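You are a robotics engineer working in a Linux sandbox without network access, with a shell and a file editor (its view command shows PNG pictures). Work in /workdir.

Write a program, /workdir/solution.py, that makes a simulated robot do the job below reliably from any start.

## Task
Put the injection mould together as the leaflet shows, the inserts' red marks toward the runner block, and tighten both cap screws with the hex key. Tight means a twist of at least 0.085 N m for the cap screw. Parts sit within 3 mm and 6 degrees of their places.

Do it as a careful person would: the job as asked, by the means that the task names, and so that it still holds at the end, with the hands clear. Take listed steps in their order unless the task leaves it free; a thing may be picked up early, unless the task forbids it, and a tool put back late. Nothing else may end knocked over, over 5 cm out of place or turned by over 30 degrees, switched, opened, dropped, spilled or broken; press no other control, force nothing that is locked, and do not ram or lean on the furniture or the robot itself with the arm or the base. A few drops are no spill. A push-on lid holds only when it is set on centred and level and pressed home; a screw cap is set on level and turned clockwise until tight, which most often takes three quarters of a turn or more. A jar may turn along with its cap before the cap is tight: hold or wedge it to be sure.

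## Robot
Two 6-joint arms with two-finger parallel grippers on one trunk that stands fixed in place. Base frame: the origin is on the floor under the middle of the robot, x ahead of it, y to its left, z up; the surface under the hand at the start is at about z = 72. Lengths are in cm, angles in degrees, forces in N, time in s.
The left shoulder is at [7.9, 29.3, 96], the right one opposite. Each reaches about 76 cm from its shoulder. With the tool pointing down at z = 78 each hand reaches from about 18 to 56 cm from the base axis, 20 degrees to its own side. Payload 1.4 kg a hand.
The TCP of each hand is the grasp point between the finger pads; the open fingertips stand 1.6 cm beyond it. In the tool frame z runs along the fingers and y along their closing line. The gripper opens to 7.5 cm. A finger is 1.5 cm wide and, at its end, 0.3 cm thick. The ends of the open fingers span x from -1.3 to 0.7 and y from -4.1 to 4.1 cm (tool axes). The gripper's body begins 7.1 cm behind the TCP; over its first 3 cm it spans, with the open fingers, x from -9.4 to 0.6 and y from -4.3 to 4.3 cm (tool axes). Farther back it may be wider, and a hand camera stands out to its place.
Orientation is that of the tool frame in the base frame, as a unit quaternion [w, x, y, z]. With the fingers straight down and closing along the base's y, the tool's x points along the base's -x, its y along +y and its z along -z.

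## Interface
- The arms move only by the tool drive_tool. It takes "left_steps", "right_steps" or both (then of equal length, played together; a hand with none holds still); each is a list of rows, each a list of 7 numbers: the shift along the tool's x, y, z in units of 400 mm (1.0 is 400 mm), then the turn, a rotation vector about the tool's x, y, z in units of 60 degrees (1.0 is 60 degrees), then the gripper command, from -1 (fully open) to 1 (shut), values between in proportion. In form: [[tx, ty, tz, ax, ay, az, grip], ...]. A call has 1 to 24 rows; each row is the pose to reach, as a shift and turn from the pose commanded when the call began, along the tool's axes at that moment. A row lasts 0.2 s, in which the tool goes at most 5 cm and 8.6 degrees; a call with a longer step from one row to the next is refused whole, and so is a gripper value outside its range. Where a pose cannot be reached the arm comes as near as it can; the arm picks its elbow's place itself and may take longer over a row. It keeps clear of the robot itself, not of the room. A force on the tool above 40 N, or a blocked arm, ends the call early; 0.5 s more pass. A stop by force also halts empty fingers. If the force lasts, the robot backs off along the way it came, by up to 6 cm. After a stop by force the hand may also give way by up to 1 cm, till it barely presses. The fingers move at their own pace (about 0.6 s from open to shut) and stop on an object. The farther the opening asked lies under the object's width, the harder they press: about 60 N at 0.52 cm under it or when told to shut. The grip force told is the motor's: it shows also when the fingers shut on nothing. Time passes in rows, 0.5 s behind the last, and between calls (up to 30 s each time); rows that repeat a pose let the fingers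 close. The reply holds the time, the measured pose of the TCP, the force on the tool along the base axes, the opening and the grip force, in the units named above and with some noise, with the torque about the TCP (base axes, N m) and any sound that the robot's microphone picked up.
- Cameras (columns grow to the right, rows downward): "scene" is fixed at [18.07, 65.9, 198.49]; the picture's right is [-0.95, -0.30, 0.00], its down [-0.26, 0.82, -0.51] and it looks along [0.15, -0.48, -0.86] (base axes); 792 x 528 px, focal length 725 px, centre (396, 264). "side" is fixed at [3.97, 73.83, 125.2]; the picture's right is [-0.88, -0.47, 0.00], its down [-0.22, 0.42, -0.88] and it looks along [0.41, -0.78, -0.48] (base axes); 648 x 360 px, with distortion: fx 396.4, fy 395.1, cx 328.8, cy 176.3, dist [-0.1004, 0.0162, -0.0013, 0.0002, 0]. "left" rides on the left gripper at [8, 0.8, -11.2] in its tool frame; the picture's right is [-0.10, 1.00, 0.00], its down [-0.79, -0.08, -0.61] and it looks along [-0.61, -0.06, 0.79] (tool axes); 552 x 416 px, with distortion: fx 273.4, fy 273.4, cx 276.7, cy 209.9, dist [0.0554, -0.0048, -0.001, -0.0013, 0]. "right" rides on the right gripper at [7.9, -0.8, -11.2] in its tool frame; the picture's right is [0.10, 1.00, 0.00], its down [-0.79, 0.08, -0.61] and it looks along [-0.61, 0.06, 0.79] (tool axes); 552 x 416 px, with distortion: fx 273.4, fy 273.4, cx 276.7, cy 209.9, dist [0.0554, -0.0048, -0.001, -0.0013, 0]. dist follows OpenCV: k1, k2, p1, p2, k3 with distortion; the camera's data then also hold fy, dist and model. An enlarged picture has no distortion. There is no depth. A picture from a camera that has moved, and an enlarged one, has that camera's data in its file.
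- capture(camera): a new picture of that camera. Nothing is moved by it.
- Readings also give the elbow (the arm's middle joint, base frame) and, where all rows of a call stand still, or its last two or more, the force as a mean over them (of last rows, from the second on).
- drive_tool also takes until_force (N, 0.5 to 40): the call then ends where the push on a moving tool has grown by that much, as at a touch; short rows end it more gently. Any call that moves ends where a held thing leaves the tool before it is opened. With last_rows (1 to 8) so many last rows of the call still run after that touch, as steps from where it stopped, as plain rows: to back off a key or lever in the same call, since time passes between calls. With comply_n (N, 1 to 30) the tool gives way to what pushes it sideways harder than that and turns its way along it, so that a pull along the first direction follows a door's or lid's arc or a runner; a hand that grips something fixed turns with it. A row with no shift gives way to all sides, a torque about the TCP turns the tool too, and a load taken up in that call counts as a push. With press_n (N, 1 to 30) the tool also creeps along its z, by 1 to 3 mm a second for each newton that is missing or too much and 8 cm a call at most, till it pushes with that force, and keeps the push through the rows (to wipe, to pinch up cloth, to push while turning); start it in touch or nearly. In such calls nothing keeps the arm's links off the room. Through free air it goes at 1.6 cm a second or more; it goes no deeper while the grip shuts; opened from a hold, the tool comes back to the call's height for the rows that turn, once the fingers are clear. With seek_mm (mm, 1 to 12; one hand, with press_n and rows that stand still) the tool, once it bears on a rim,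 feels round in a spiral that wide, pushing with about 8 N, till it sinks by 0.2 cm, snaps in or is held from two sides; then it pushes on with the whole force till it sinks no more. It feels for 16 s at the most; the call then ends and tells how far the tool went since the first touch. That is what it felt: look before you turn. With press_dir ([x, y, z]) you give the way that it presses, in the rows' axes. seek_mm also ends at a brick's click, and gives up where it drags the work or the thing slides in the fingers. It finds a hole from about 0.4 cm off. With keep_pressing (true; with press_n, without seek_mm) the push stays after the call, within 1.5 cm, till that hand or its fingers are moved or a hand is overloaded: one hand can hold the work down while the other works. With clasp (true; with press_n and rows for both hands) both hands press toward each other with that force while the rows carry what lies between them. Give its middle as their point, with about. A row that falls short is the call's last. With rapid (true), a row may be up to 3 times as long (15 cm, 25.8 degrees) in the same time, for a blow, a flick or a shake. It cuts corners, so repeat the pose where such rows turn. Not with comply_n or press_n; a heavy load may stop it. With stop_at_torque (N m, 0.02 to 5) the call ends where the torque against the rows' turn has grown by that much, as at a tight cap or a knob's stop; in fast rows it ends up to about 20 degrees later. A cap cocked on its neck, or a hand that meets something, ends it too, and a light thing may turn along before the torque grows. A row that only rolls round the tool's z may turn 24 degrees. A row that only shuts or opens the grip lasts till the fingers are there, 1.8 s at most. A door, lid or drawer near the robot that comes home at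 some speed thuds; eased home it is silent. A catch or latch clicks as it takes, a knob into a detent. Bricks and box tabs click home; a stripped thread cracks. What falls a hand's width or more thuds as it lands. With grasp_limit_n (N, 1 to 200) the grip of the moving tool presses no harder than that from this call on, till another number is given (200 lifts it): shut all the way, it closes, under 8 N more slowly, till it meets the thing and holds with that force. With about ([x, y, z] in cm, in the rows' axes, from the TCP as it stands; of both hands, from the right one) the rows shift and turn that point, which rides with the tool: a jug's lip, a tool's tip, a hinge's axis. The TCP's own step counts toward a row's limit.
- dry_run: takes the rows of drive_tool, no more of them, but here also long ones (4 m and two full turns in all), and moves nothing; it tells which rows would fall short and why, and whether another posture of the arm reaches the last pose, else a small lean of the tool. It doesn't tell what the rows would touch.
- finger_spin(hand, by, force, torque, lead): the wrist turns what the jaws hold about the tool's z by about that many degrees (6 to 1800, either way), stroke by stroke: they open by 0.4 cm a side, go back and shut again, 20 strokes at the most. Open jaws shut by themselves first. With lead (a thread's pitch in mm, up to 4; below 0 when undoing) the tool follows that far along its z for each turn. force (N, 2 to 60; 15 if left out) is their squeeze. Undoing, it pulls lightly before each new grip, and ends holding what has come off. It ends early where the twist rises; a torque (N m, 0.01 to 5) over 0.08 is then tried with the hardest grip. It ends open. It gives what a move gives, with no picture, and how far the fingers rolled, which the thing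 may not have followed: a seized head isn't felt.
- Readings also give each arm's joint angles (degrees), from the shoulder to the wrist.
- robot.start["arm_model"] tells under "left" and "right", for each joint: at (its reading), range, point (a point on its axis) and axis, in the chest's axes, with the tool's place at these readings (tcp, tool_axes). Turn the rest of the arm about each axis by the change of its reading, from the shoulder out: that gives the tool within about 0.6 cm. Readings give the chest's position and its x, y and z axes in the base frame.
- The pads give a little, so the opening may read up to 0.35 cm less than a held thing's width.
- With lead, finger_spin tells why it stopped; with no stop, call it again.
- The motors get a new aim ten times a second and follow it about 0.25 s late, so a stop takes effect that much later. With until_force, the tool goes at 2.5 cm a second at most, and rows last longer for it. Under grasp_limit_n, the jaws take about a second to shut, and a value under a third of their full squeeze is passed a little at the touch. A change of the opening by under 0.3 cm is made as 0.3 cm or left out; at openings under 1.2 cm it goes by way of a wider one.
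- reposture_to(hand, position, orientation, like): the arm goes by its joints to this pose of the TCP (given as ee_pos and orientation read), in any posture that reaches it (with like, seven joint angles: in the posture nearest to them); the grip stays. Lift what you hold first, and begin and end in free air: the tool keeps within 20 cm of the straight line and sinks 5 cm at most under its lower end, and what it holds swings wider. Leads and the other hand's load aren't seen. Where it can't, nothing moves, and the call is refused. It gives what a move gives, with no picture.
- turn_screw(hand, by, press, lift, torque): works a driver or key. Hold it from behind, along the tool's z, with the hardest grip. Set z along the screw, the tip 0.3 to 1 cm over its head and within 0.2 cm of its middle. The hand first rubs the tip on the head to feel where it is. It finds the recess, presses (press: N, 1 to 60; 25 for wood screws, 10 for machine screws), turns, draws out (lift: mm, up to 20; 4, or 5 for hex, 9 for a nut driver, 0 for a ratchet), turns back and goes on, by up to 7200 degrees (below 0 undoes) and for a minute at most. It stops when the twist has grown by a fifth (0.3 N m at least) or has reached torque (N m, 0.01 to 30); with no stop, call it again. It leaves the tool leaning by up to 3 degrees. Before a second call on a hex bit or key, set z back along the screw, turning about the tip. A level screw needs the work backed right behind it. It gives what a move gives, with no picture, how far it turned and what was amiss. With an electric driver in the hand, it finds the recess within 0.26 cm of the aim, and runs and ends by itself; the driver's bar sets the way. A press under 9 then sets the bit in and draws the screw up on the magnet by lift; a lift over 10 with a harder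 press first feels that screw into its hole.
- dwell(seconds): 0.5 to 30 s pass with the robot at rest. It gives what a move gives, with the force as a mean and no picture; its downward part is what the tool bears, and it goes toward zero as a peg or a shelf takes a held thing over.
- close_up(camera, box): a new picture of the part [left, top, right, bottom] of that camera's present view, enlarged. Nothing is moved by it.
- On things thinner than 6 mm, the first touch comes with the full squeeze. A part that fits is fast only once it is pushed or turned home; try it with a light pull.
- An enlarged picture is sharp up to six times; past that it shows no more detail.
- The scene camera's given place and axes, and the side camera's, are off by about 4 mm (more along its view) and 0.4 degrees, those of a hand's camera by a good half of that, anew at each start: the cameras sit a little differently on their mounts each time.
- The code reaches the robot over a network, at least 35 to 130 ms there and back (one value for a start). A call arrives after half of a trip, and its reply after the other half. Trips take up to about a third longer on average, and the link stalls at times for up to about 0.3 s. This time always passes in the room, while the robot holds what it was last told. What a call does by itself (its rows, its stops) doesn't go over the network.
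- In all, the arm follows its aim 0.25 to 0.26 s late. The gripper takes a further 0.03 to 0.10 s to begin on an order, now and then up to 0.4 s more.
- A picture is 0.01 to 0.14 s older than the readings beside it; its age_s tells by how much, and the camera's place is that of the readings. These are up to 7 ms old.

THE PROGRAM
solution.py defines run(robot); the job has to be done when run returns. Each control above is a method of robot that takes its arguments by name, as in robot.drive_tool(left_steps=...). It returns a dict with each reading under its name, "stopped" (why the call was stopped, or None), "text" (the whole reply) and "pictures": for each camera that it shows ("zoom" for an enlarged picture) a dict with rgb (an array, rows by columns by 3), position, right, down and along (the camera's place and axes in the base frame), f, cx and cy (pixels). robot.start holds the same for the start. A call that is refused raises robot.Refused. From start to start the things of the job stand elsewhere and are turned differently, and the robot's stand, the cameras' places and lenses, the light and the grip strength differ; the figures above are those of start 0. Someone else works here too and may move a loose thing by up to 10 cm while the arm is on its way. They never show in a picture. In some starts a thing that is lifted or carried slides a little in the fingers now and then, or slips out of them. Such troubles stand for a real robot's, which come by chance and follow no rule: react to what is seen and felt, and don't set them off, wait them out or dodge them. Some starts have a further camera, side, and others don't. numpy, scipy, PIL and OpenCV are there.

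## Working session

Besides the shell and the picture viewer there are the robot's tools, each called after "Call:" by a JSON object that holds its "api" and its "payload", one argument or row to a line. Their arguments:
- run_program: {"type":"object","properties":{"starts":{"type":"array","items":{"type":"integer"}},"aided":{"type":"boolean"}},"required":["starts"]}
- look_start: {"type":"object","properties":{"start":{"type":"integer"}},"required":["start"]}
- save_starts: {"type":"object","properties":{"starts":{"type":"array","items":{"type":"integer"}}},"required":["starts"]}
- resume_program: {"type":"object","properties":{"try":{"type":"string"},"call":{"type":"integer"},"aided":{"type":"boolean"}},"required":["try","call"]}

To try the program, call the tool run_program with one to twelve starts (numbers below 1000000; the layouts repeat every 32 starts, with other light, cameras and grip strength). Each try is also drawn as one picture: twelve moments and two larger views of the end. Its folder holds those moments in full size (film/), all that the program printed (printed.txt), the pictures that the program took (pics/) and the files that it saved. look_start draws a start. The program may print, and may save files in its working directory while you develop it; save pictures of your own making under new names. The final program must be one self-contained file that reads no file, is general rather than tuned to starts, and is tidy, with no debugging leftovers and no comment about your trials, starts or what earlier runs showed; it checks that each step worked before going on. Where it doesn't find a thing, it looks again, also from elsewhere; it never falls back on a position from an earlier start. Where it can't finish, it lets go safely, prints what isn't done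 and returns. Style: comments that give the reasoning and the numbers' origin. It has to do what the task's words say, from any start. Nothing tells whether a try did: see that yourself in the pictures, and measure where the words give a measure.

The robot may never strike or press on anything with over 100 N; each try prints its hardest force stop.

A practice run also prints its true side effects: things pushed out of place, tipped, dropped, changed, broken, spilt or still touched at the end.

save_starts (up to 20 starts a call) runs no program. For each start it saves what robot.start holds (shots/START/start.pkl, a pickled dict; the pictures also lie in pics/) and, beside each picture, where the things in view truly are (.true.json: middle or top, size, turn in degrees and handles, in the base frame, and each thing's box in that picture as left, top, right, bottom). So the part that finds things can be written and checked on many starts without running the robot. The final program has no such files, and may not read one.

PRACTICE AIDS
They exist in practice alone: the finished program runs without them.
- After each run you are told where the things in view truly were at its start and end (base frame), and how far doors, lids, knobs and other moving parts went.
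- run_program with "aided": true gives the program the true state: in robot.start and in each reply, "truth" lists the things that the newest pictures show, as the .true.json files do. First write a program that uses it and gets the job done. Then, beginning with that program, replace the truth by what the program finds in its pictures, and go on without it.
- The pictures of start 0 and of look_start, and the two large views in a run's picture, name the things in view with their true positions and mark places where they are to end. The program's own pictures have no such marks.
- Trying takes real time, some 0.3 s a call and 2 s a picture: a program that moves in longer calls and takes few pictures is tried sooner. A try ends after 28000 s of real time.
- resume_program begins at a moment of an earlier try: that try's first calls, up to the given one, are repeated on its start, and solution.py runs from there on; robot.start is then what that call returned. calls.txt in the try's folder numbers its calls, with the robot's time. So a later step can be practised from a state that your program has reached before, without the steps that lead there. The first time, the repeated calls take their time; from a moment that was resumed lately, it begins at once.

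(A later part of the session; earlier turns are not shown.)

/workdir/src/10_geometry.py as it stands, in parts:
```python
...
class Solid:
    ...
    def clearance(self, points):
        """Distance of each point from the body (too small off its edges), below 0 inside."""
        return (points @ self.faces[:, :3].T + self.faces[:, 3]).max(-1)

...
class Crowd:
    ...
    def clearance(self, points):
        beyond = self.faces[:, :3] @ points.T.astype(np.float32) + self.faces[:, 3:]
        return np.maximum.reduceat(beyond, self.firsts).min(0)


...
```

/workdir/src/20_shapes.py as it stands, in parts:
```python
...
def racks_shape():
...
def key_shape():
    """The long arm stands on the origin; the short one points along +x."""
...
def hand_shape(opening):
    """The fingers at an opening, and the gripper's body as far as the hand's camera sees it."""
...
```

```bash
cd /workdir; cat src/65_screws.py src/70_job.py; cat dev/rec.py dev/sh.py dev/lib.py dev/ed.py; cat solution.py
```

```text
# ---------------------------------------------------------------- running the screws down

THREAD = 360 * (SCREW_START - SCREW_HOME) / 0.1       # degrees to go, at a pitch of 1 mm
LIGHT_GRIP = 7       # N; the pads then slip on a screw's head at about 0.03 N m, a third of "tight"


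def recess_angle(bench, view, screw):
    """The heading of the flats in a screw's recess, or None if they don't show. The recess's
    far walls and floor have edges in six directions, so the picture's slopes are averaged sixfold."""
    before = screw.T
    if not bench.track(view, screw, spread(0.08, 0.08, 0.2, 0.3, 0.3, 1)):
        return None
    top, screw.T = at(screw.T, SCREW_LENGTH * Z), before
    x, y = np.meshgrid(*[np.linspace(-0.4, 0.4, 65)] * 2)
    grid = np.dstack([x, y, 0 * x])
    grey = view.sample(view.project(top + grid.reshape(-1, 3)).reshape(65, 65, 2)).mean(2)
    slope = np.dstack(np.gradient(cv2.GaussianBlur(grey, (0, 0), 1.2))) @ (1j, 1)
    far = grid @ unit((top - view.T[:3, 3]) * (1, 1, 0)) > -0.05
    weight = np.abs(slope) ** 2 * far * (np.hypot(x, y) < 0.26)
    mean = (weight * np.exp(6j * np.angle(slope))).sum() / (weight.sum() + 1e-9)
    return np.angle(mean) / RAD / 6 if abs(mean) > 0.25 else None


def clockwise_turns(bench, arm, place, G):
    """The longest run of turns about the upright through a place, 5 degrees apart and
    clockwise, in which the tool at G is well within reach and the arm is clear of all."""
    turns = np.array([shift(place) @ turn(angle * Z) for angle in range(240, -181, -5)])
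    q, around = arm.joints(turns @ G), Surroundings(bench, arm, alone=True)
    free = [leeway(at_turn) > 3 and at_turn[2] > 36 and min(around.room(arm.joints(raised(T @ G, 2)), 1.0, load=False)) > 0.5
            for at_turn, T in zip(q, turns)]
    runs = [list(run) for good, run in itertools.groupby(range(len(turns)), free.__getitem__) if good]
    return turns[max(runs, key=len, default=[])]


def finger_stroke(bench, arm, screw):
    """The tool's poses for one stroke, the fingertips just over the plate. A far screw needs a leaning hand.
    A stroke is an odd multiple of 30 degrees, so that the hexagon shows whether the screw has followed."""
    best = []
    for lean in (0, 15, 25, 35):
        G = Grasp(1.0, 0.14 + 0.3 * np.sin(lean * RAD), (0.3 if lean else 0.05, 0, 1.6), lean=-lean).G
        turns = clockwise_turns(bench, arm, (*screw.T[:2, 3], PLATE_TOP), G)
        count = (len(turns) - 7) // 12 * 12 + 7
        if count > len(best):
            best = turns[(len(turns) - count) // 2:][:count] @ G
    if len(best) == 0:
        raise Setback("a cap screw is out of reach")
    return best


def twirl(bench, arm, screw, stroke, force):
    """One stroke of the fingers on a screw's head."""
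    def locate():
        bench.look(arm, at(screw.T, circle(0.5, SCREW_LENGTH)), 3.0)
    close_in(arm, lambda: raised(stroke[0], 1.3), locate, 0.2, 0.5)
    close_in(arm, lambda: stroke[0], locate, 0.2, 0.13)
    arm.set_grip(0, grasp_limit_n=force)
    for _ in range(6):       # the squeeze overshoots at the touch
        arm.drive([arm.q] * 3)
        if arm.reply[arm.name + "_grip_force"] < 1.4 * force:
            break
    held = abs(arm.opening - 0.95) < 0.2
    if held:
        arm.follow(arm.joints(stroke[1:]))
    arm.set_grip(2.0, grasp_limit_n=200)
    rise(arm, 2.5)
    return held


def run_down(bench):
    """Turns both screws in with the fingertips till they are snug. They stand beyond the inserts that carry
    the plate, so one that got far ahead would lever the plate up: the one that is behind is turned next."""
    arm, screws = bench.arms[1], [p for p in bench.parts if p.kind is SCREW]
    strokes = {screw: finger_stroke(bench, arm, screw) for screw in screws}
    turned, angles, hitches = dict.fromkeys(screws, 0), dict.fromkeys(screws), dict.fromkeys(screws, 0)
    arm.set_grip(2.0)
    while screws:
        screw = min(screws, key=turned.get)
        stroke, before = strokes[screw], angles[screw]
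        bench.go(arm, raised(stroke[0], 2.5))
        bench.look(arm)
        angles[screw] = angle = recess_angle(bench, arm.picture(screw.points()), screw)
        stuck = None not in (angle, before) and abs(wrap(angle - before, 60)) < 12
        if stuck:
            turned[screw] -= 5 * (len(stroke) - 1)
            hitches[screw] += 1
        screw.T = shift(*screw.T[:2, 3], max(SCREW_START - turned[screw] / 3600, SCREW_HOME))
        # The thread may take up to a turn to begin.
        if (stuck and turned[screw] > THREAD - 300) or turned[screw] > THREAD + 600:
            screws.remove(screw)
        elif hitches[screw] > 5:
            raise Setback("a cap screw doesn't run down")
        elif twirl(bench, arm, screw, stroke, LIGHT_GRIP + 3 * hitches[screw]):
            turned[screw] += 5 * (len(stroke) - 1)
        else:
            angles[screw], hitches[screw] = None, hitches[screw] + 1
# ---------------------------------------------------------------- the job

# The leaflet's steps: the kind of part, its place, and the heights over that at which it can catch on the way in.
STEPS = ([(BRASS, shift(0, 0, 0.5), [1.1]), (RUNNER, pose(rot(90 * Z), (0, 0, POCKET_FLOOR)), [2.3, 1.2])]
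         + [(INSERT, pose(rot(90 * side * Z), (0, 3.6 * side, POCKET_FLOOR)), [1.2]) for side in (-1, 1)]
         + [(CORE, shift(*hole, 2.6), [1.2]) for hole in CORE_HOLES]
         + [(PILLAR, shift(*hole, 0.6), [2.2]) for hole in PILLAR_HOLES]
         + [(PLATE, shift(0, 0, INSERT_TOP), [2.2])]
         + [(SCREW, shift(*hole, SCREW_START + SCREW.drop), [PLATE_TOP - SCREW_START - SCREW.drop]) for hole in SCREW_HOLES]
         + [(BUSH, shift(0, 0, INSERT_TOP), [1.4]), (RING, shift(0, 0, PLATE_TOP), [1.4])])


def get_ready(bench):
    """Finds the station, measures each hand's camera against the plain mat, and looks the table over."""
    find_station(bench)
    for arm in bench.arms[::-1]:
        for count in range(4):
            if look_toward(bench, np.array([-6.0, 15 * arm.side, 0]), 2.5 * count, [arm]):
                measured = bench.measure_mount(arm)
                if bench.look(arm).located and measured:
                    break
    search(bench, lambda: not bench.missing(), np.zeros(3))


def recover(bench, part, move):
    """After a setback: frees the hand, and finds out anew where the part is."""
    arm = move.arm
    if arm.held is not None:
        try:
            rise(arm)
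            return put_aside(bench, move)
        except Setback as setback:
            print(setback)
    if arm.held is not None:
        arm.follow(arm.line(raised(arm.tool(), -15), 0.6), until_force=8)
        arm.held = None
    arm.set_grip(max(move.opening))
    if min(Surroundings(bench, arm, ignore=part).room(arm.q, arm.opening)) < 2.5:
        rise(arm)
    near, part.T, part.lost = part.middle() * (1, 1, 0), None, True
    detect(bench, arm, bench.look(arm), 0.76)
    search(bench, lambda: all(p.kind is not part.kind for p in bench.missing()), near)


def assemble(bench, kind, goal, rims):
    """Brings a part of this kind to its place, by way of the mat if it needs another hand or grasp."""
    shunned = []
    for _ in range(12):
        loose = [p for p in bench.lying_about() if p.kind is kind and not p.fitted]
        if not loose and not search(bench, lambda: any(p.kind is kind and not p.fitted for p in bench.lying_about()), goal[:3, 3]):
            raise Setback(f"no {kind.name} is to be found")
        loose = [p for p in bench.lying_about() if p.kind is kind and not p.fitted]
        plans = [(moves, p) for p in loose for moves in [plan_moves(bench, p, goal, shunned)] if moves]
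        if not plans:
            raise Setback(f"the {kind.name} is out of reach")
        (move, *_), part = min(plans, key=lambda plan: len(plan[0]))
        try:
            take(bench, part, move)
            if move.last:
                return fit_in(bench, move, rims)
            lay_down(bench, move)
            shunned = []
        except Setback as setback:
            print(setback)
            shunned.append((move.arm, move.grasp))
            recover(bench, part, move)
    raise Setback(f"the {kind.name} couldn't be fitted")
# dev: helpers for experiments on the robot
from lib import *
import lib,os,types
def truth_origin(robot):
    b=[t for t in robot.start['truth'] if t['name']=='brass sprue pin'][0]['centre'];return np.array([b[0]-2,b[1]-25.1,72.8])
from t_plan import truth_parts,KINDS
_log=open('log.txt','w',buffering=1) if '/runs/' in os.getcwd() else sys.stdout
def log(*a): print(*a,file=_log)
EVENTS=[]
def _print(*a): log('PRINT',*a);EVENTS.append(' '.join(map(str,a)))
lib.print=_print
class Counted:
    """robot proxy: counts calls"""
    def __init__(s,robot,n=0): s.r=robot;s.n=n;s.start=robot.start;s.Refused=robot.Refused;s.time=0;s.most=1e9
    def __getattr__(s,name):
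        f=getattr(s.r,name)
        def g(**k):
            assert s.n<s.most,'call limit'
            r=f(**k);s.n+=1;s.time=r.get('time',s.time);s.last=r
            if r.get('stopped'): log('    STOP',name,r['stopped'])
            return r
        return g
_n=[0];VIEWS=[];MOVES=[]
def snap(view,tag,extra=(),**meta):
    os.makedirs('dbg',exist_ok=True);_n[0]+=1
    im=draw(view,list(getattr(view,'outlines',[]))+list(extra));cv2.putText(im,f'{_n[0]} {tag}',(4,im.shape[0]-6),0,.45,(0,255,0),1,cv2.LINE_AA)
    cv2.imwrite(f'dbg/{_n[0]:04d}_{tag.split()[0]}.jpg',im)
    if meta: VIEWS.append(dict(n=_n[0],T=view.T,call=getattr(view,'call',None),hiders=[h.T for h in view.hiders],**meta))
def _patch():
    look,track,jerk,follow,picture=Bench.look,Bench.track,Arm.jerk,Arm.follow,Arm.picture
    def picture2(arm,*a,**k):
        v=picture(arm,*a,**k);v.call=arm.robot.n;v.opening=arm.opening;v.arm=arm.name;return v
    def look2(b,arm,*a,**k):
        p=arm.tool()@shift(0,0,2);v=look(b,arm,*a,**k);v.look_outlines=getattr(v,'outlines',[]);v.outlines=[]
        n=sum(len(o.uv) for o in v.look_outlines);g=sum(o.good.sum() for o in v.look_outlines if hasattr(o,'good'))
        if not a: snap(v,f'look {v.located}',v.look_outlines,kind=None,ok=v.located,opening=arm.opening)
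        log(f'  look {"" if a else "#%d"%_n[0]} {arm.name} t={b.robot.time} ok={v.located} {g}/{n}',twist(inv(p)@arm.tool()@shift(0,0,2)))
        return v
    def track2(b,view,part,doubt,*a,**k):
        T=part.T;ok=track(b,view,part,doubt,*a,**k);d=twist(inv(T)@part.T)
        snap(view,f'track {part.kind.name} {ok} {part.match:.2f}',getattr(view,'look_outlines',[]),kind=part.kind.name,P=part.T,ok=ok,match=part.match,opening=getattr(view,'opening',0),held=any(a.held is part for a in b.arms))
        log(f'  track #{_n[0]} {part.kind.name} {ok} {part.match:.2f}/{part.seen}',d);return ok
    def jerk2(a,change):
        q=a.q;jerk(a,change);log('    jerk',change[-3:],'->',a.q-q)
    def follow2(a,path,**k):
        q=a.q;ff=np.sign(np.array(list(path))[-1]-q)*a.friction();r=follow(a,path,**k);path=np.array(list(path));t=a.tool(path[-1])
        MOVES.append((a.name,a.held.kind.name if a.held else None,q,path,a.q,0,ff-a.sag(a.q)))
        log('    follow',len(path),path[-1]-q,'err',a.q-path[-1],'tip',(a.tool()[:3,3]-t[:3,3]));return r
    Bench.look,Bench.track,Arm.jerk,Arm.follow,Arm.picture=look2,track2,jerk2,follow2,picture2
_patch()
def finish():
    pickle.dump(MOVES,open('moves.pkl','wb'));pickle.dump(VIEWS,open('views.pkl','wb'))
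def aided_bench(robot):
    O=truth_origin(robot);b=Bench(Counted(robot))
    for a in b.arms: a.base=shift(-O)
    b.parts=truth_parts(robot.start['truth'],O)
    for p in b.parts:
        if p.kind is BRASS: p.T=shift(2,25.1,.4)
        if p.kind is PILLAR: p.T=shift(*min(PILLAR_RACK_HOLES,key=lambda h:abs(h[1]-p.T[1,3])),.4)
        if p.kind is BUSH: p.T=shift(-7.5,-30.5,1.17)
    for a in b.arms: b.park(a)
    for a in b.arms: log('mount',b.measure_mount(a),twist(a.mount));b.look(a)
    b.O=O;return b,O
def checkpoint(b,name):
    """state without robot, kinds by name"""
    arms=[{k:(b.parts.index(v) if k=='held' and v is not None else v) for k,v in a.__dict__.items() if k!='robot'} for a in b.arms]
    parts=[{**{k:v for k,v in p.__dict__.items() if k not in('shape','kind','only_view')},'kind':p.kind.name} for p in b.parts]
    pickle.dump(dict(arms=arms,parts=parts,n=b.robot.n,O=getattr(b,'O',None)),open(f'cp_{name}.pkl','wb'));log('CHECKPOINT',name,'call',b.robot.n)
def restore(robot,run,name):
    d=pickle.load(open(f'/workdir/runs/{run}/cp_{name}.pkl','rb'));c=Counted(robot,d['n']);c.start=start(0);b=Bench(c);b.O=d['O']
    kinds={k.name:k for k in lib.__dict__.values() if isinstance(k,Kind)}
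    b.parts=[]
    for p in d['parts']:
        q=Part(kinds[p.pop('kind')]);q.__dict__.update(p);b.parts.append(q)
    for a,s in zip(b.arms,d['arms']):
        a.__dict__.update(s)
        if a.held is not None: a.held=b.parts[a.held]
        if '/runs/' in os.getcwd():
            q=a.q;a.read(robot.start);assert np.abs(a.q-q).max()<3,('replay differs',a.q-q)
    c.time=robot.start['time']
    return b
def trace(*names):
    for n in names:
        def w(fn,n):
            def g(*a,**k):
                log('>',n,*[x.kind.name for x in a if isinstance(x,Part)]);r=fn(*a,**k)
                arm=[x for x in a if isinstance(x,Arm)]
                if arm and arm[0].held is not None: T=arm[0].tool()@arm[0].grasp;log('<',n,T[:3,3],rotvec(swing(Z,T[:3,2]))[:2],round(heading(T[:3,0]),1),arm[0].reply[arm[0].name+'_force'],'t',arm[0].reply['time'])
                return r
            return g
        f=w(getattr(lib,n),n);setattr(lib,n,f);globals()[n]=f
_cert=lib.certainty
def _cert2(b,v,p):
    c=_cert(b,v,p);log(f'    certainty {p.kind.name} {c:.2f} match {p.match:.2f}',p.middle());return c
lib.certainty=_cert2
def compare(b,i):
    """found parts against the saved truth of this layout"""
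    O=origin(i%32)+[0,0,72.8];out=[]
    for p in b.lying_about():
        tr=[t for t in truth(i%32) if t['name']==p.kind.name and 'centre' in t]
        if not tr or p.kind is KEY: continue
        t=min(tr,key=lambda t:norm(np.array(t['centre'])-O-p.middle()));d=p.middle()-(np.array(t['centre'])-O);tilt=angle_between(Z,p.T[:3,2])
        if p.kind.round and p.kind not in(SCREW,BUSH,RING): tilt=min(tilt,180-tilt);t['tilt']=min(t['tilt'],180-t['tilt'])
        yaw=wrap(heading(p.T[:3,0])-t['yaw']) if p.kind is INSERT else 0
        log('PART',p.kind.name,p.middle(),d,round(tilt),t['tilt'],round(yaw))
        if norm(d)>.6 or abs(tilt-t['tilt'])>8 or abs(yaw)>8: out.append(f"{p.kind.name} off {d} tilt {tilt:.0f}/{t['tilt']} yaw {yaw:.0f}")
    return out
def start_number():
    return int(os.getcwd().split('start')[-1].split('_')[0])
def crash():
    import traceback;t=traceback.format_exc();log(t);return 'CRASH '+' | '.join(l.strip() for l in t.splitlines()[-4:] if '^^' not in l)
def limit(b,n): b.robot.most=b.robot.n+n
import sys,glob,cv2
from util import sheet
d=sys.argv[1];fs=sorted(glob.glob(f'/workdir/runs/{d}/dbg/*.jpg'))
ids=[]
for a in sys.argv[2:]:
    if '-' in a: x,y=a.split('-');ids+=range(int(x),int(y)+1)
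    else: ids.append(int(a))
ims=[cv2.imread(f) for i in ids for f in fs if f.split('/')[-1].startswith('%04d'%i)]
sheet(ims,3 if len(ims)>4 else 2,scale=1 if len(ims)<=6 else .85)
# dev: load the source parts as one module
import glob,sys,pickle,json,time
sys.path.insert(0,'/workdir/dev')
for _f in sorted(glob.glob('/workdir/src/*.py')):
    exec(compile(open(_f).read(),_f,'exec'),globals())
from util import sheet,plot,origin,truth,start
np.set_printoptions(precision=2,suppress=True,linewidth=170)
def draw(view,outlines=None,k=1,gamma=0.8):
    im=(255*(view.rgb[:,:,::-1]/255.)**gamma).astype(np.uint8).copy()
    if k!=1: im=cv2.resize(im,None,fx=k,fy=k,interpolation=cv2.INTER_CUBIC)
    for o in (outlines if outlines is not None else getattr(view,'outlines',[])):
        if o.body.T is not None: o.locate()
        good=getattr(o,'good',np.ones(len(o.uv),bool))
        for p,g in zip(o.uv,good): cv2.circle(im,tuple(np.round(((p+.5)*k-.5)*16).astype(int)),14,(0,255,255) if g else (0,0,255),-1,cv2.LINE_AA,4)
    return im
def rectify(view,T,z,x,y,res=60):
    xs=np.arange(x[0],x[1],1/res);ys=np.arange(y[0],y[1],1/res)
    P=np.stack(np.meshgrid(xs,ys),-1).reshape(-1,2);P=np.c_[P,np.full(len(P),z)]
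    uv=view.project(at(T,P)).reshape(len(ys),len(xs),2).astype(np.float32)
    im=cv2.remap(view.rgb[:,:,::-1].copy(),uv[...,0],uv[...,1],cv2.INTER_CUBIC)
    for a in range(int(np.ceil(x[0])),int(x[1])+1):
        for b in range(int(np.ceil(y[0])),int(y[1])+1):
            p=(int(round((a-x[0])*res)),int(round((b-y[0])*res)));cv2.drawMarker(im,p,(0,0,255) if a and b else (255,0,0),cv2.MARKER_CROSS,5)
    return im
def sub(path,a,b,count=1):
    path='/workdir/'+path;s=open(path).read();assert a in s,(path,a);open(path,'w').write(s.replace(a,b,count))
def between(path,a,b,new):
    """replace from the start of a up to (not including) b; b=None: to the end"""
    path='/workdir/'+path;s=open(path).read();i=s.index(a);j=len(s) if b is None else s.index(b,i+1);open(path,'w').write(s[:i]+new+s[j:])
import sys; sys.path.insert(0,'/workdir/dev')
import rec;from rec import *
rec.trace('take','fit_in','lay_down','line_up','try_rim','back_off','press_down','let_go','recover','search','watch','second_look');from rec import *
def tr(r): return [(t['centre'],t['yaw'],t['tilt']) for t in r.get('truth',[]) if t['name'] in('cap screw','hex key')]
def run(robot):
    b=restore(robot,'031_start0','16');out=''
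    rec.limit(b,200)
    try:
        a=b.arms[1];key=[p for p in b.parts if p.kind is KEY][0];g=KEY.grasps[0];log(key.T);key.T=KEY_HOME
        screw=min([p for p in b.parts if p.kind is SCREW],key=lambda p:p.T[1,3])
        b.go(a,raised(shift(0,-7,SCREW_HOME)@SCREW.grasps[14].G,3));b.look(a);ang=recess_angle(b,a.picture(screw.points()),screw);log('recess',ang,tr(b.robot.last))
        take(b,key,Move(a,g,KEY_HOME,KEY_HOME,(2.1,2.1),True));log(a.opening,tr(b.robot.last),twist(a.grasp@g.G));checkpoint(b,'taken')
        turns=clockwise_turns(b,a,(0,-7,6.0),g.G);h0=heading(turns[0][:3,0]);log(h0,len(turns))
        yaw=h0-10-(h0-10+30-ang)%60;goal=shift(0,-7,5.99)@turn(yaw*Z);log('yaw',yaw)
        b.go(a,raised(goal,2)@inv(a.grasp));b.look(a);watch(b,a);log(tr(b.robot.last))
        gap=line_up(b,a,goal,(0.05,2.0));log(gap,tr(b.robot.last));checkpoint(b,'lined')
        for cam,box in(('scene',None),('left',None)): b.robot.capture(camera=cam)
        try_rim(a,gap,1.0);watch(b,a);log(tr(b.robot.last));checkpoint(b,'tried')
    except Setback as e: out+=f' SETBACK {e}'
    except Exception: out+=crash()
    finally: finish();print(out,EVENTS)
```

```bash
cd /workdir; cat runs/033_start0/log.txt | head -80; ls runs/033_start0 runs/033_start0/film; ./p dev/sh.py 033_start0 4-9
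```

```text
[[  1.     0.     0.    -0.72]
 [  0.    -0.01  -1.   -24.25]
 [ -0.     1.    -0.01   1.69]
 [  0.     0.     0.     1.  ]]
    follow 13 [-18.63  -1.61   3.68  -3.54   0.37 -71.77] err [-0.33 -0.11  0.65 -0.52  0.2   0.78] tip [-0.12 -0.23 -0.18]
  look #1 right t=2114.9 ok=True 441/494 [ 0.15 -0.15  0.05 -0.11 -0.16  0.17]
  track #2 cap screw True 0.93/45 [-0.02 -0.15 -0.07  0.11 -0.04  0.  ]
recess -22.403689655952565 [([39.5, -7.5, 76.9], -87.0, 0), ([39.4, -21.5, 76.9], -24.0, 0), ([40.3, -43.5, 74.4], -90.0, 0)]
> take hex key
    follow 24 [-58.78  11.47   8.44 -15.61  40.41 -21.71] err [-0.21  0.1  -0.21  0.6  -0.72  0.71] tip [-0.26 -0.14 -0.14]
  look #3 right t=2123.5 ok=True 268/270 [-0.17 -0.11 -0.04  0.26 -0.18  0.41]
  track #4 hex key True 0.94/126 [ 0.05 -0.06 -0.03 -0.2  -0.15  0.05]
    follow 4 [ 0.48  3.37  0.71 -5.13  0.97 -0.87] err [-0.16  0.09 -0.22  0.74  0.16  0.37] tip [-0.12  0.01  0.08]
  track #5 hex key True 0.97/181 [ 0.03 -0.06  0.02 -0.09  0.26  0.06]
    follow 3 [ 0.16  2.3  -0.45 -2.15 -0.09 -0.01] err [-0.19 -0.24 -0.76  0.86  0.1   0.01] tip [ 0.2  -0.33  0.36]
  track #6 hex key True 0.97/177 [ 0.05 -0.06  0.03 -0.1   0.02  0.1 ]
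    follow 2 [ 0.25  0.35  1.33 -1.61 -0.08 -0.07] err [-0.42 -0.32 -1.    1.11  0.68  0.17] tip [ 0.29 -0.46  0.58]
  track #7 hex key True 0.98/178 [ 0.03 -0.05 -0.03 -0.05  0.11  0.07]
    follow 2 [ 0.44  0.31  1.37 -1.34 -0.66 -0.05] err [-0.46 -0.31 -1.05  0.86  0.96  0.05] tip [ 0.42 -0.52  0.63]
  track #8 hex key True 0.98/165 [ 0.02 -0.08 -0.06  0.03  0.23  0.11]
    jerk [0.96 0.39 0.  ] -> [-0.21 -0.01 -0.04  0.77  0.19 -0.  ]
  track #9 hex key True 0.97/176 [ 0.05 -0.04  0.08 -0.04 -0.36  0.09]
    jerk [0.42 0.32 0.  ] -> [-0.17 -0.01  0.    0.81  0.52 -0.  ]
  track #10 hex key True 0.98/174 [ 0.03 -0.03  0.1  -0.07 -0.18  0.07]
    jerk [-0.4 -0.   0. ] -> [-0.02  0.03 -0.01 -0.72 -0.02  0.  ]
  track #11 hex key True 0.98/176 [-0.02 -0.04 -0.03 -0.05 -0.07  0.05]
    jerk [ 0.44 -0.    0.  ] -> [-0.01  0.01 -0.01  0.69 -0.01  0.  ]
  track #12 hex key True 0.98/176 [ 0.02 -0.04 -0.   -0.01  0.03  0.06]
runs/033_start0:
calls.txt
dbg
film
film.png
log.txt
moves.pkl
pics
printed.txt
solution.py
views.pkl

runs/033_start0/film:
00_1283s.png
01_1352s.png
02_1424s.png
03_1499s.png
04_1581s.png
05_1668s.png
06_1668s.png
07_1756s.png
08_1849s.png
09_1947s.png
10_2054s.png
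11_2135s.png
```

View /tmp/a.png

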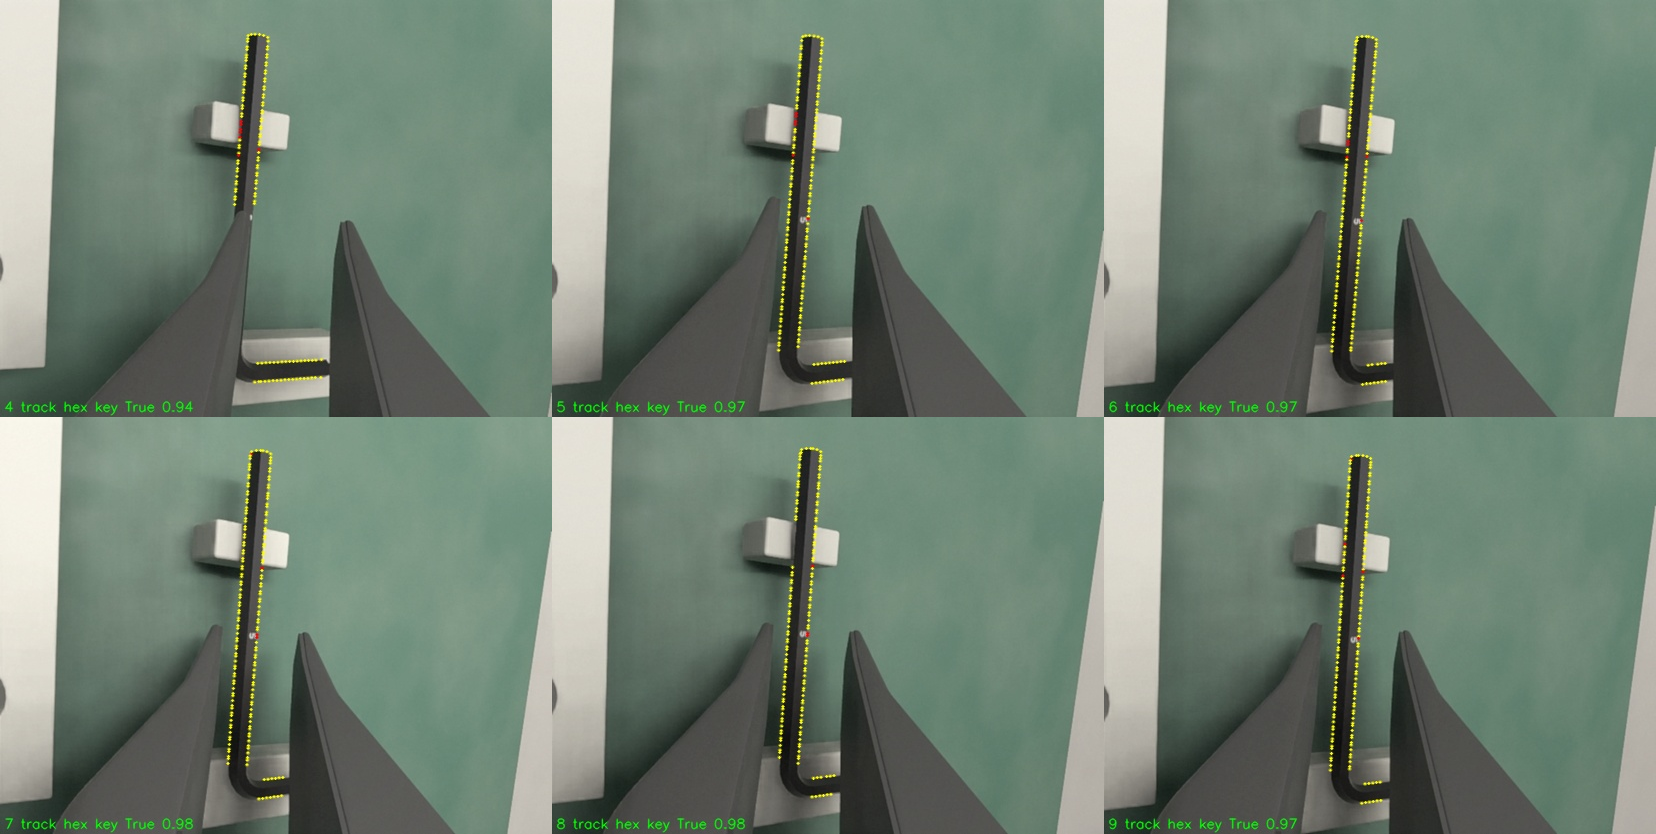

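```bash
cd /workdir; tail -30 runs/033_start0/calls.txt | cut -c1-260; ./p - <<'E'
from lib import *
g=KEY.grasps[0]
T=KEY_HOME@g.G
print(T)
racks=racks_shape()
key=key_shape()
for op in (2.1,1.5):
    h=hand_shape(op)
    for k,s in enumerate(h.solids):
        pts=np.concatenate([np.linspace(a,b,12) for a,b in s.corners[ConvexHull(s.corners).simplices[:, :2]]])
        P=at(T,pts)
        print(op,k,'lowest',P[P[:,2].argmin()],'racks',[round(float(r.clearance(P).min()),2) for r in racks.solids[2:]],'key',[round(float(r.clearance(at(inv(KEY_HOME),P)).min()),2) for r in key.solids])
E
```

```text
1625 2106.2 s close_up
1626 2107.2 s drive_tool
1627 2108.0 s drive_tool
1628 2110.0 s drive_tool
1629 2110.1 s capture
1630 2110.3 s close_up
1631 2114.9 s drive_tool
1632 2115.0 s capture
1633 2115.2 s close_up
1634 2116.5 s drive_tool
1635 2122.0 s drive_tool
1636 2123.5 s drive_tool
1637 2123.6 s capture
1638 2123.8 s close_up
1639 2125.6 s drive_tool
1640 2125.7 s close_up
1641 2127.3 s drive_tool
1642 2127.4 s close_up
1643 2129.0 s drive_tool
1644 2129.1 s close_up
1645 2130.5 s drive_tool
1646 2130.6 s close_up
1647 2131.6 s drive_tool
1648 2131.7 s close_up
1649 2132.7 s drive_tool
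1650 2132.8 s close_up
1651 2133.8 s drive_tool
1652 2133.9 s close_up
1653 2134.9 s drive_tool
1654 2135.0 s close_up
[[ -0.25   0.87   0.43  -1.19]
 [  0.87   0.     0.5  -29.83]
 [  0.43   0.5   -0.75   2.5 ]
 [  0.     0.     0.     1.  ]]
2.1 0 lowest [ -1.54 -29.46   0.41] racks [2.49, 0.2, 1.51] key [0.76, 1.69, 0.88]
2.1 1 lowest [ -2.59 -32.7    1.29] racks [0.95, 0.33, 2.88] key [0.97, 1.95, 1.05]
2.1 2 lowest [  0.54 -29.46   1.61] racks [4.98, 0.95, 1.51] key [0.76, 1.09, 0.65]
2.1 3 lowest [ -0.1  -32.7    2.72] racks [3.81, 1.4, 2.88] key [0.97, 0.96, 0.87]
2.1 4 lowest [ -5.9  -40.62  -0.35] racks [0.74, 3.17, 5.34] key [3.48, 3.45, 2.74]
1.5 0 lowest [ -1.28 -29.46   0.56] racks [2.75, 0.35, 1.51] key [0.47, 1.48, 0.66]
1.5 1 lowest [ -2.33 -32.7    1.44] racks [1.1, 0.33, 2.88] key [0.76, 1.69, 0.79]
1.5 2 lowest [  0.28 -29.46   1.46] racks [4.72, 0.87, 1.51] key [0.47, 0.99, 0.57]
1.5 3 lowest [ -0.36 -32.7    2.57] racks [3.55, 1.25, 2.88] key [0.76, 0.81, 0.72]
1.5 4 lowest [ -5.9  -40.62  -0.35] racks [0.74, 3.17, 5.34] key [3.48, 3.45, 2.74]
```

View /workdir/runs/033_start0/film.png

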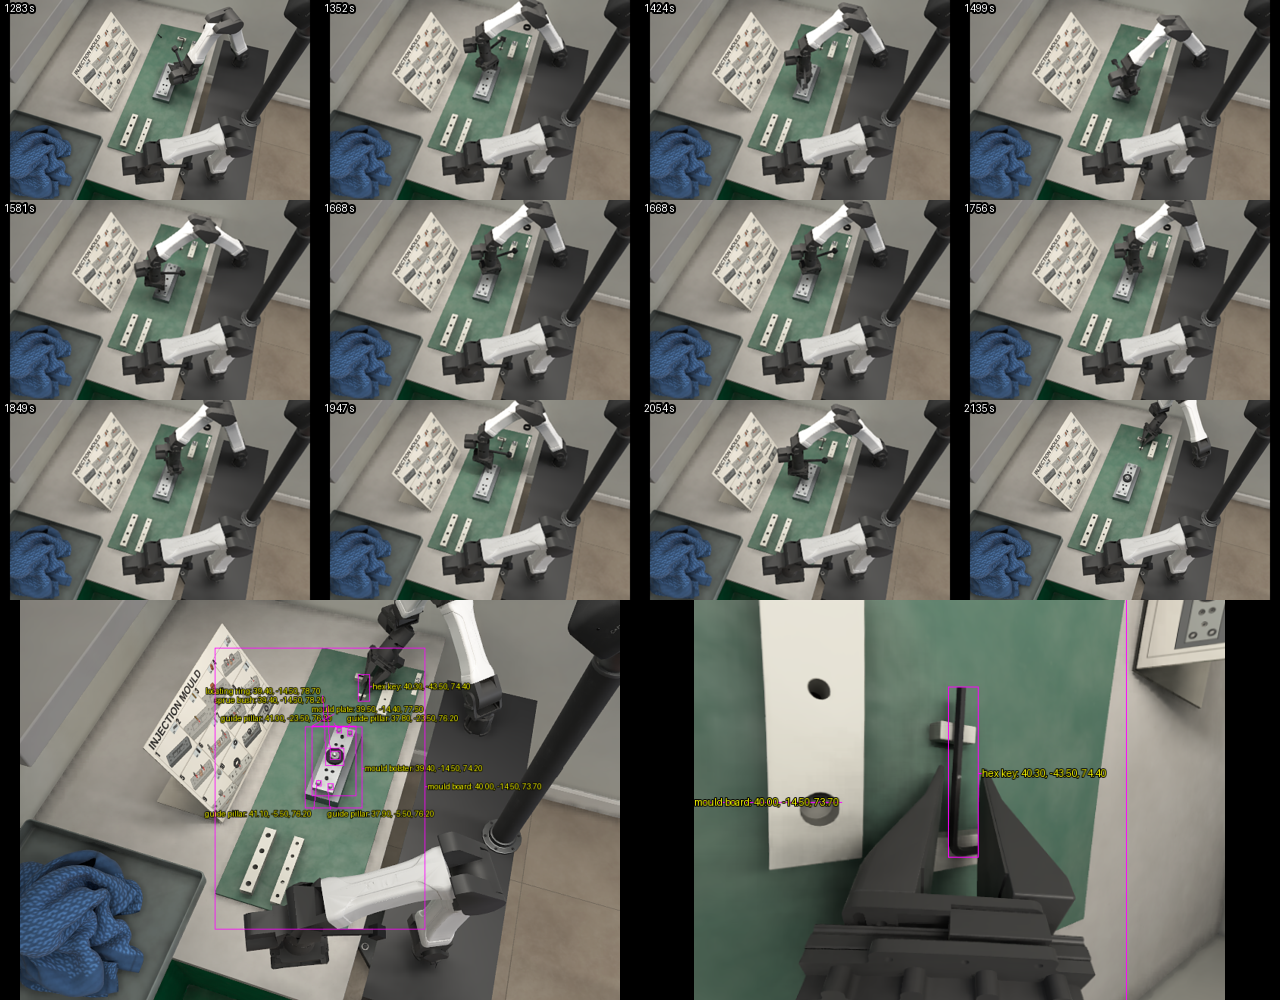

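```bash
cd /workdir; cat dev/k1.py dev/k2.py dev/t_plan.py dev/util.py
```

```text
from t_plan import *
def kg(roll,L,h,pad=(0,0,1.2)): return Grasp(0.5,h,pad,yaw=-90+roll,lean=-L)
arm_pts=np.array([p+(x,0,KEY_LENGTH) for x in np.arange(0.5,3.4,.2) for p in circle(.29,n=8)[:,[2,1,0]]])
def self_room(g,op):
    P=at(inv(g.G),arm_pts);return min(s.clearance(P).min() for o in(op,0.5) for s in hand_shape(o).solids)
if __name__=='__main__':
  b,O=bench_for(0);b.parts=[];a=b.arms[1];ar=Surroundings(b,a,alone=True)
  for roll in(-30,-15,0,15,30):
    for L in(52,56,60,64,68):
        s=''
        for h in(7.5,7,6.5,6,5.5,5):
            g=kg(roll,L,h);T=KEY_HOME@g.G;gr,rm=ar.room(a.joints(T),1.6)
            s+=f' | h{h} self {self_room(g,1.6):.2f} rm {rm:.2f}'
        print(roll,L,'z',T[:3,2],f'gr {gr:.2f}',s)
from k1 import *
for i in (0,1,2,4,6,7,9,10,12,21,23,27):
    b,O=bench_for(i)
    done=[]
    for kind,g,_ in STEPS: p=Part(kind,raised(g,-kind.drop));p.fitted=True;done.append(p)
    b.parts=done;a=b.arms[1];ar=Surroundings(b,a,alone=True);s=f'{i} {O[:2]} pick'
    for roll,L in((0,56),(15,56),(30,60),(40,64)):
        g=kg(roll,L,5.1);T=KEY_HOME@g.G;q=a.joints(T);q2=a.joints(raised(T,2.5));s+=f' [{roll}: {min(leeway(q),leeway(q2)):.0f} el {q[2]:.0f} {min(ar.room(q,1.6)):.2f}]'
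    print(s)
    g=kg(30,60,5.1)
    for hole in SCREW_HOLES:
        yaws=np.arange(-60,300,5);ok=[]
        for y in yaws:
            q=a.joints(shift(*hole,5.7)@turn(y*Z)@g.G)
            if leeway(q)>5 and q[2]>35 and min(ar.room(q,.5))>.5: ok.append((y,q))
        print('    ',hole,ok[0][0],ok[-1][0],len(ok)*5,ok[0][1].round(),ok[len(ok)//2][1].round(),ok[-1][1].round())
from lib import *
class R:
    def __init__(s,i): s.start=start(i)
KINDS={k.name:k for k in(BRASS,CORE,PILLAR,RUNNER,INSERT,PLATE,SCREW,BUSH,RING)}
def truth_parts(tr,O):
    out=[]
    for t in tr:
        if t['name'] not in KINDS: continue
        k=KINDS[t['name']];Rm=rot(t['yaw']*Z)
        if k is PLATE: Rm=Rm@rot(90*Z)
        if t['tilt']>45: Rm=Rm@rot(90*Y) if k is RUNNER else Rm@rot(-t['tilt']*X)
        c=np.array(t['centre'])-O
        out.append(Part(k,pose(Rm,c)@shift(-k.middle)))
    return out
def bench_for(i):
    b=Bench(R(i));O=origin(i)+[0,0,72.8]
    for a in b.arms: a.base=shift(-O)
    b.parts=truth_parts(truth(i),O);return b,O
def brief(m): return 'NONE' if m is None else '>'.join(x.arm.name[0]+str(round(angle_between(-Z,(x.begin@x.grasp.G)[:3,2]))) for x in m)
if __name__=='__main__':
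  for i in (map(int,sys.argv[1:]) if sys.argv[1:] else range(32)):
    b,O=bench_for(i);s=f'{i} ';t=time.time()
    for kind,g,_ in STEPS:
        ps=[p for p in b.parts if p.kind is kind and not p.fitted]
        if not ps: continue
        p=ps[0];m=plan_moves(b,p,g)
        if m is None or len(m)>2 or sys.argv[1:]: s+=p.kind.name.split()[0]+':'+brief(m)+(str(p.middle()+O*(1,1,0)) if m is None else '')+' '
        p.T=g;p.fitted=True
    print(s,round(time.time()-t,1),flush=True)
import json,glob,pickle,numpy as np,cv2
def start(i): return pickle.load(open(f'/workdir/shots/{i}/start.pkl','rb'))
def truth(i):
    seen={}
    for f in glob.glob(f'/workdir/shots/{i}/pics/*.true.json'):
        for t in json.load(open(f))['things']: seen[(t['name'],tuple(t['centre']))]=t
    return list(seen.values())
def origin(i):
    b=[t for t in truth(i) if t['name']=='brass sprue pin'][0]['centre']
    return np.array([b[0]-2.0,b[1]-25.1,0])   # nominal bolster centre
def Kof(p): return np.array([[p['f'],0,p['cx']],[0,p.get('fy',p['f']),p['cy']],[0,0,1.]])
def Rof(p): return np.array([p['right'],p['down'],p['along']],float)
def ray(p,uv):
    n=cv2.undistortPoints(np.float64(uv).reshape(-1,1,2),Kof(p),np.array(p.get('dist',[0.]*5),float)).reshape(-1,2)
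    d=np.c_[n,np.ones(len(n))]@Rof(p); return d/np.linalg.norm(d,axis=1)[:,None]
def proj(p,X):
    c=(np.atleast_2d(X)-np.array(p['position']))@Rof(p).T
    return cv2.projectPoints(c,np.zeros(3),np.zeros(3),Kof(p),np.array(p.get('dist',[0.]*5),float))[0].reshape(-1,2)
def tri(rays):
    A=np.zeros((3,3));b=np.zeros(3)
    for o,d in rays:
        M=np.eye(3)-np.outer(d,d);A+=M;b+=M@o
    x=np.linalg.solve(A,b)
    return x,[round(float(np.linalg.norm(np.cross(x-o,d))),2) for o,d in rays]
def loadpic(path):
    p=json.load(open(path.replace('.png','.json'))); p['rgb']=cv2.imread(path)[:,:,::-1]; return p
def sheet(ims,cols,out='/tmp/a.png',scale=1):
    h=max(i.shape[0] for i in ims);w=max(i.shape[1] for i in ims)
    rows=-(-len(ims)//cols);S=np.zeros((rows*h,cols*w,3),np.uint8)
    for k,i in enumerate(ims): S[k//cols*h:k//cols*h+i.shape[0],k%cols*w:k%cols*w+i.shape[1]]=i
    if scale!=1: S=cv2.resize(S,None,fx=scale,fy=scale,interpolation=cv2.INTER_AREA)
    cv2.imwrite(out,S)
COL=[(200,0,0),(0,0,220),(0,150,0),(0,140,255),(160,0,160),(120,120,0),(0,0,0),(128,128,128)]
def plot(series,title='',w=520,h=330,dots=True):
    im=np.full((h,w,3),255,np.uint8)
    X=np.concatenate([np.asarray(s[0],float) for s in series]);Y=np.concatenate([np.asarray(s[1],float) for s in series])
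    x0,x1,y0,y1=X.min(),X.max()+1e-9,Y.min(),Y.max()+1e-9
    f=lambda x,y:(int(45+(x-x0)/(x1-x0)*(w-55)),int(h-22-(y-y0)/(y1-y0)*(h-42)))
    def ticks(a,b):
        s=10**np.floor(np.log10((b-a)/3));s*=[m for m in(1,2,5,10) if (b-a)/(s*m)<8][0];return np.arange(np.ceil(a/s)*s,b,s)
    for t in ticks(x0,x1): cv2.line(im,f(t,y0),f(t,y1),(225,)*3);cv2.putText(im,'%g'%round(t,4),(f(t,y0)[0]-8,h-6),0,0.38,(0,0,0))
    for t in ticks(y0,y1): cv2.line(im,f(x0,t),f(x1,t),(225,)*3);cv2.putText(im,'%g'%round(t,4),(2,f(x0,t)[1]+4),0,0.38,(0,0,0))
    for k,s in enumerate(series):
        P=[f(x,y) for x,y in zip(s[0],s[1])]
        if len(s)<3: cv2.polylines(im,[np.array(P)],False,COL[k%8],1,cv2.LINE_AA)
        if dots: [cv2.circle(im,p,2,COL[k%8],-1) for p in P]
    cv2.putText(im,title,(50,13),0,0.45,(0,0,0));return im
```

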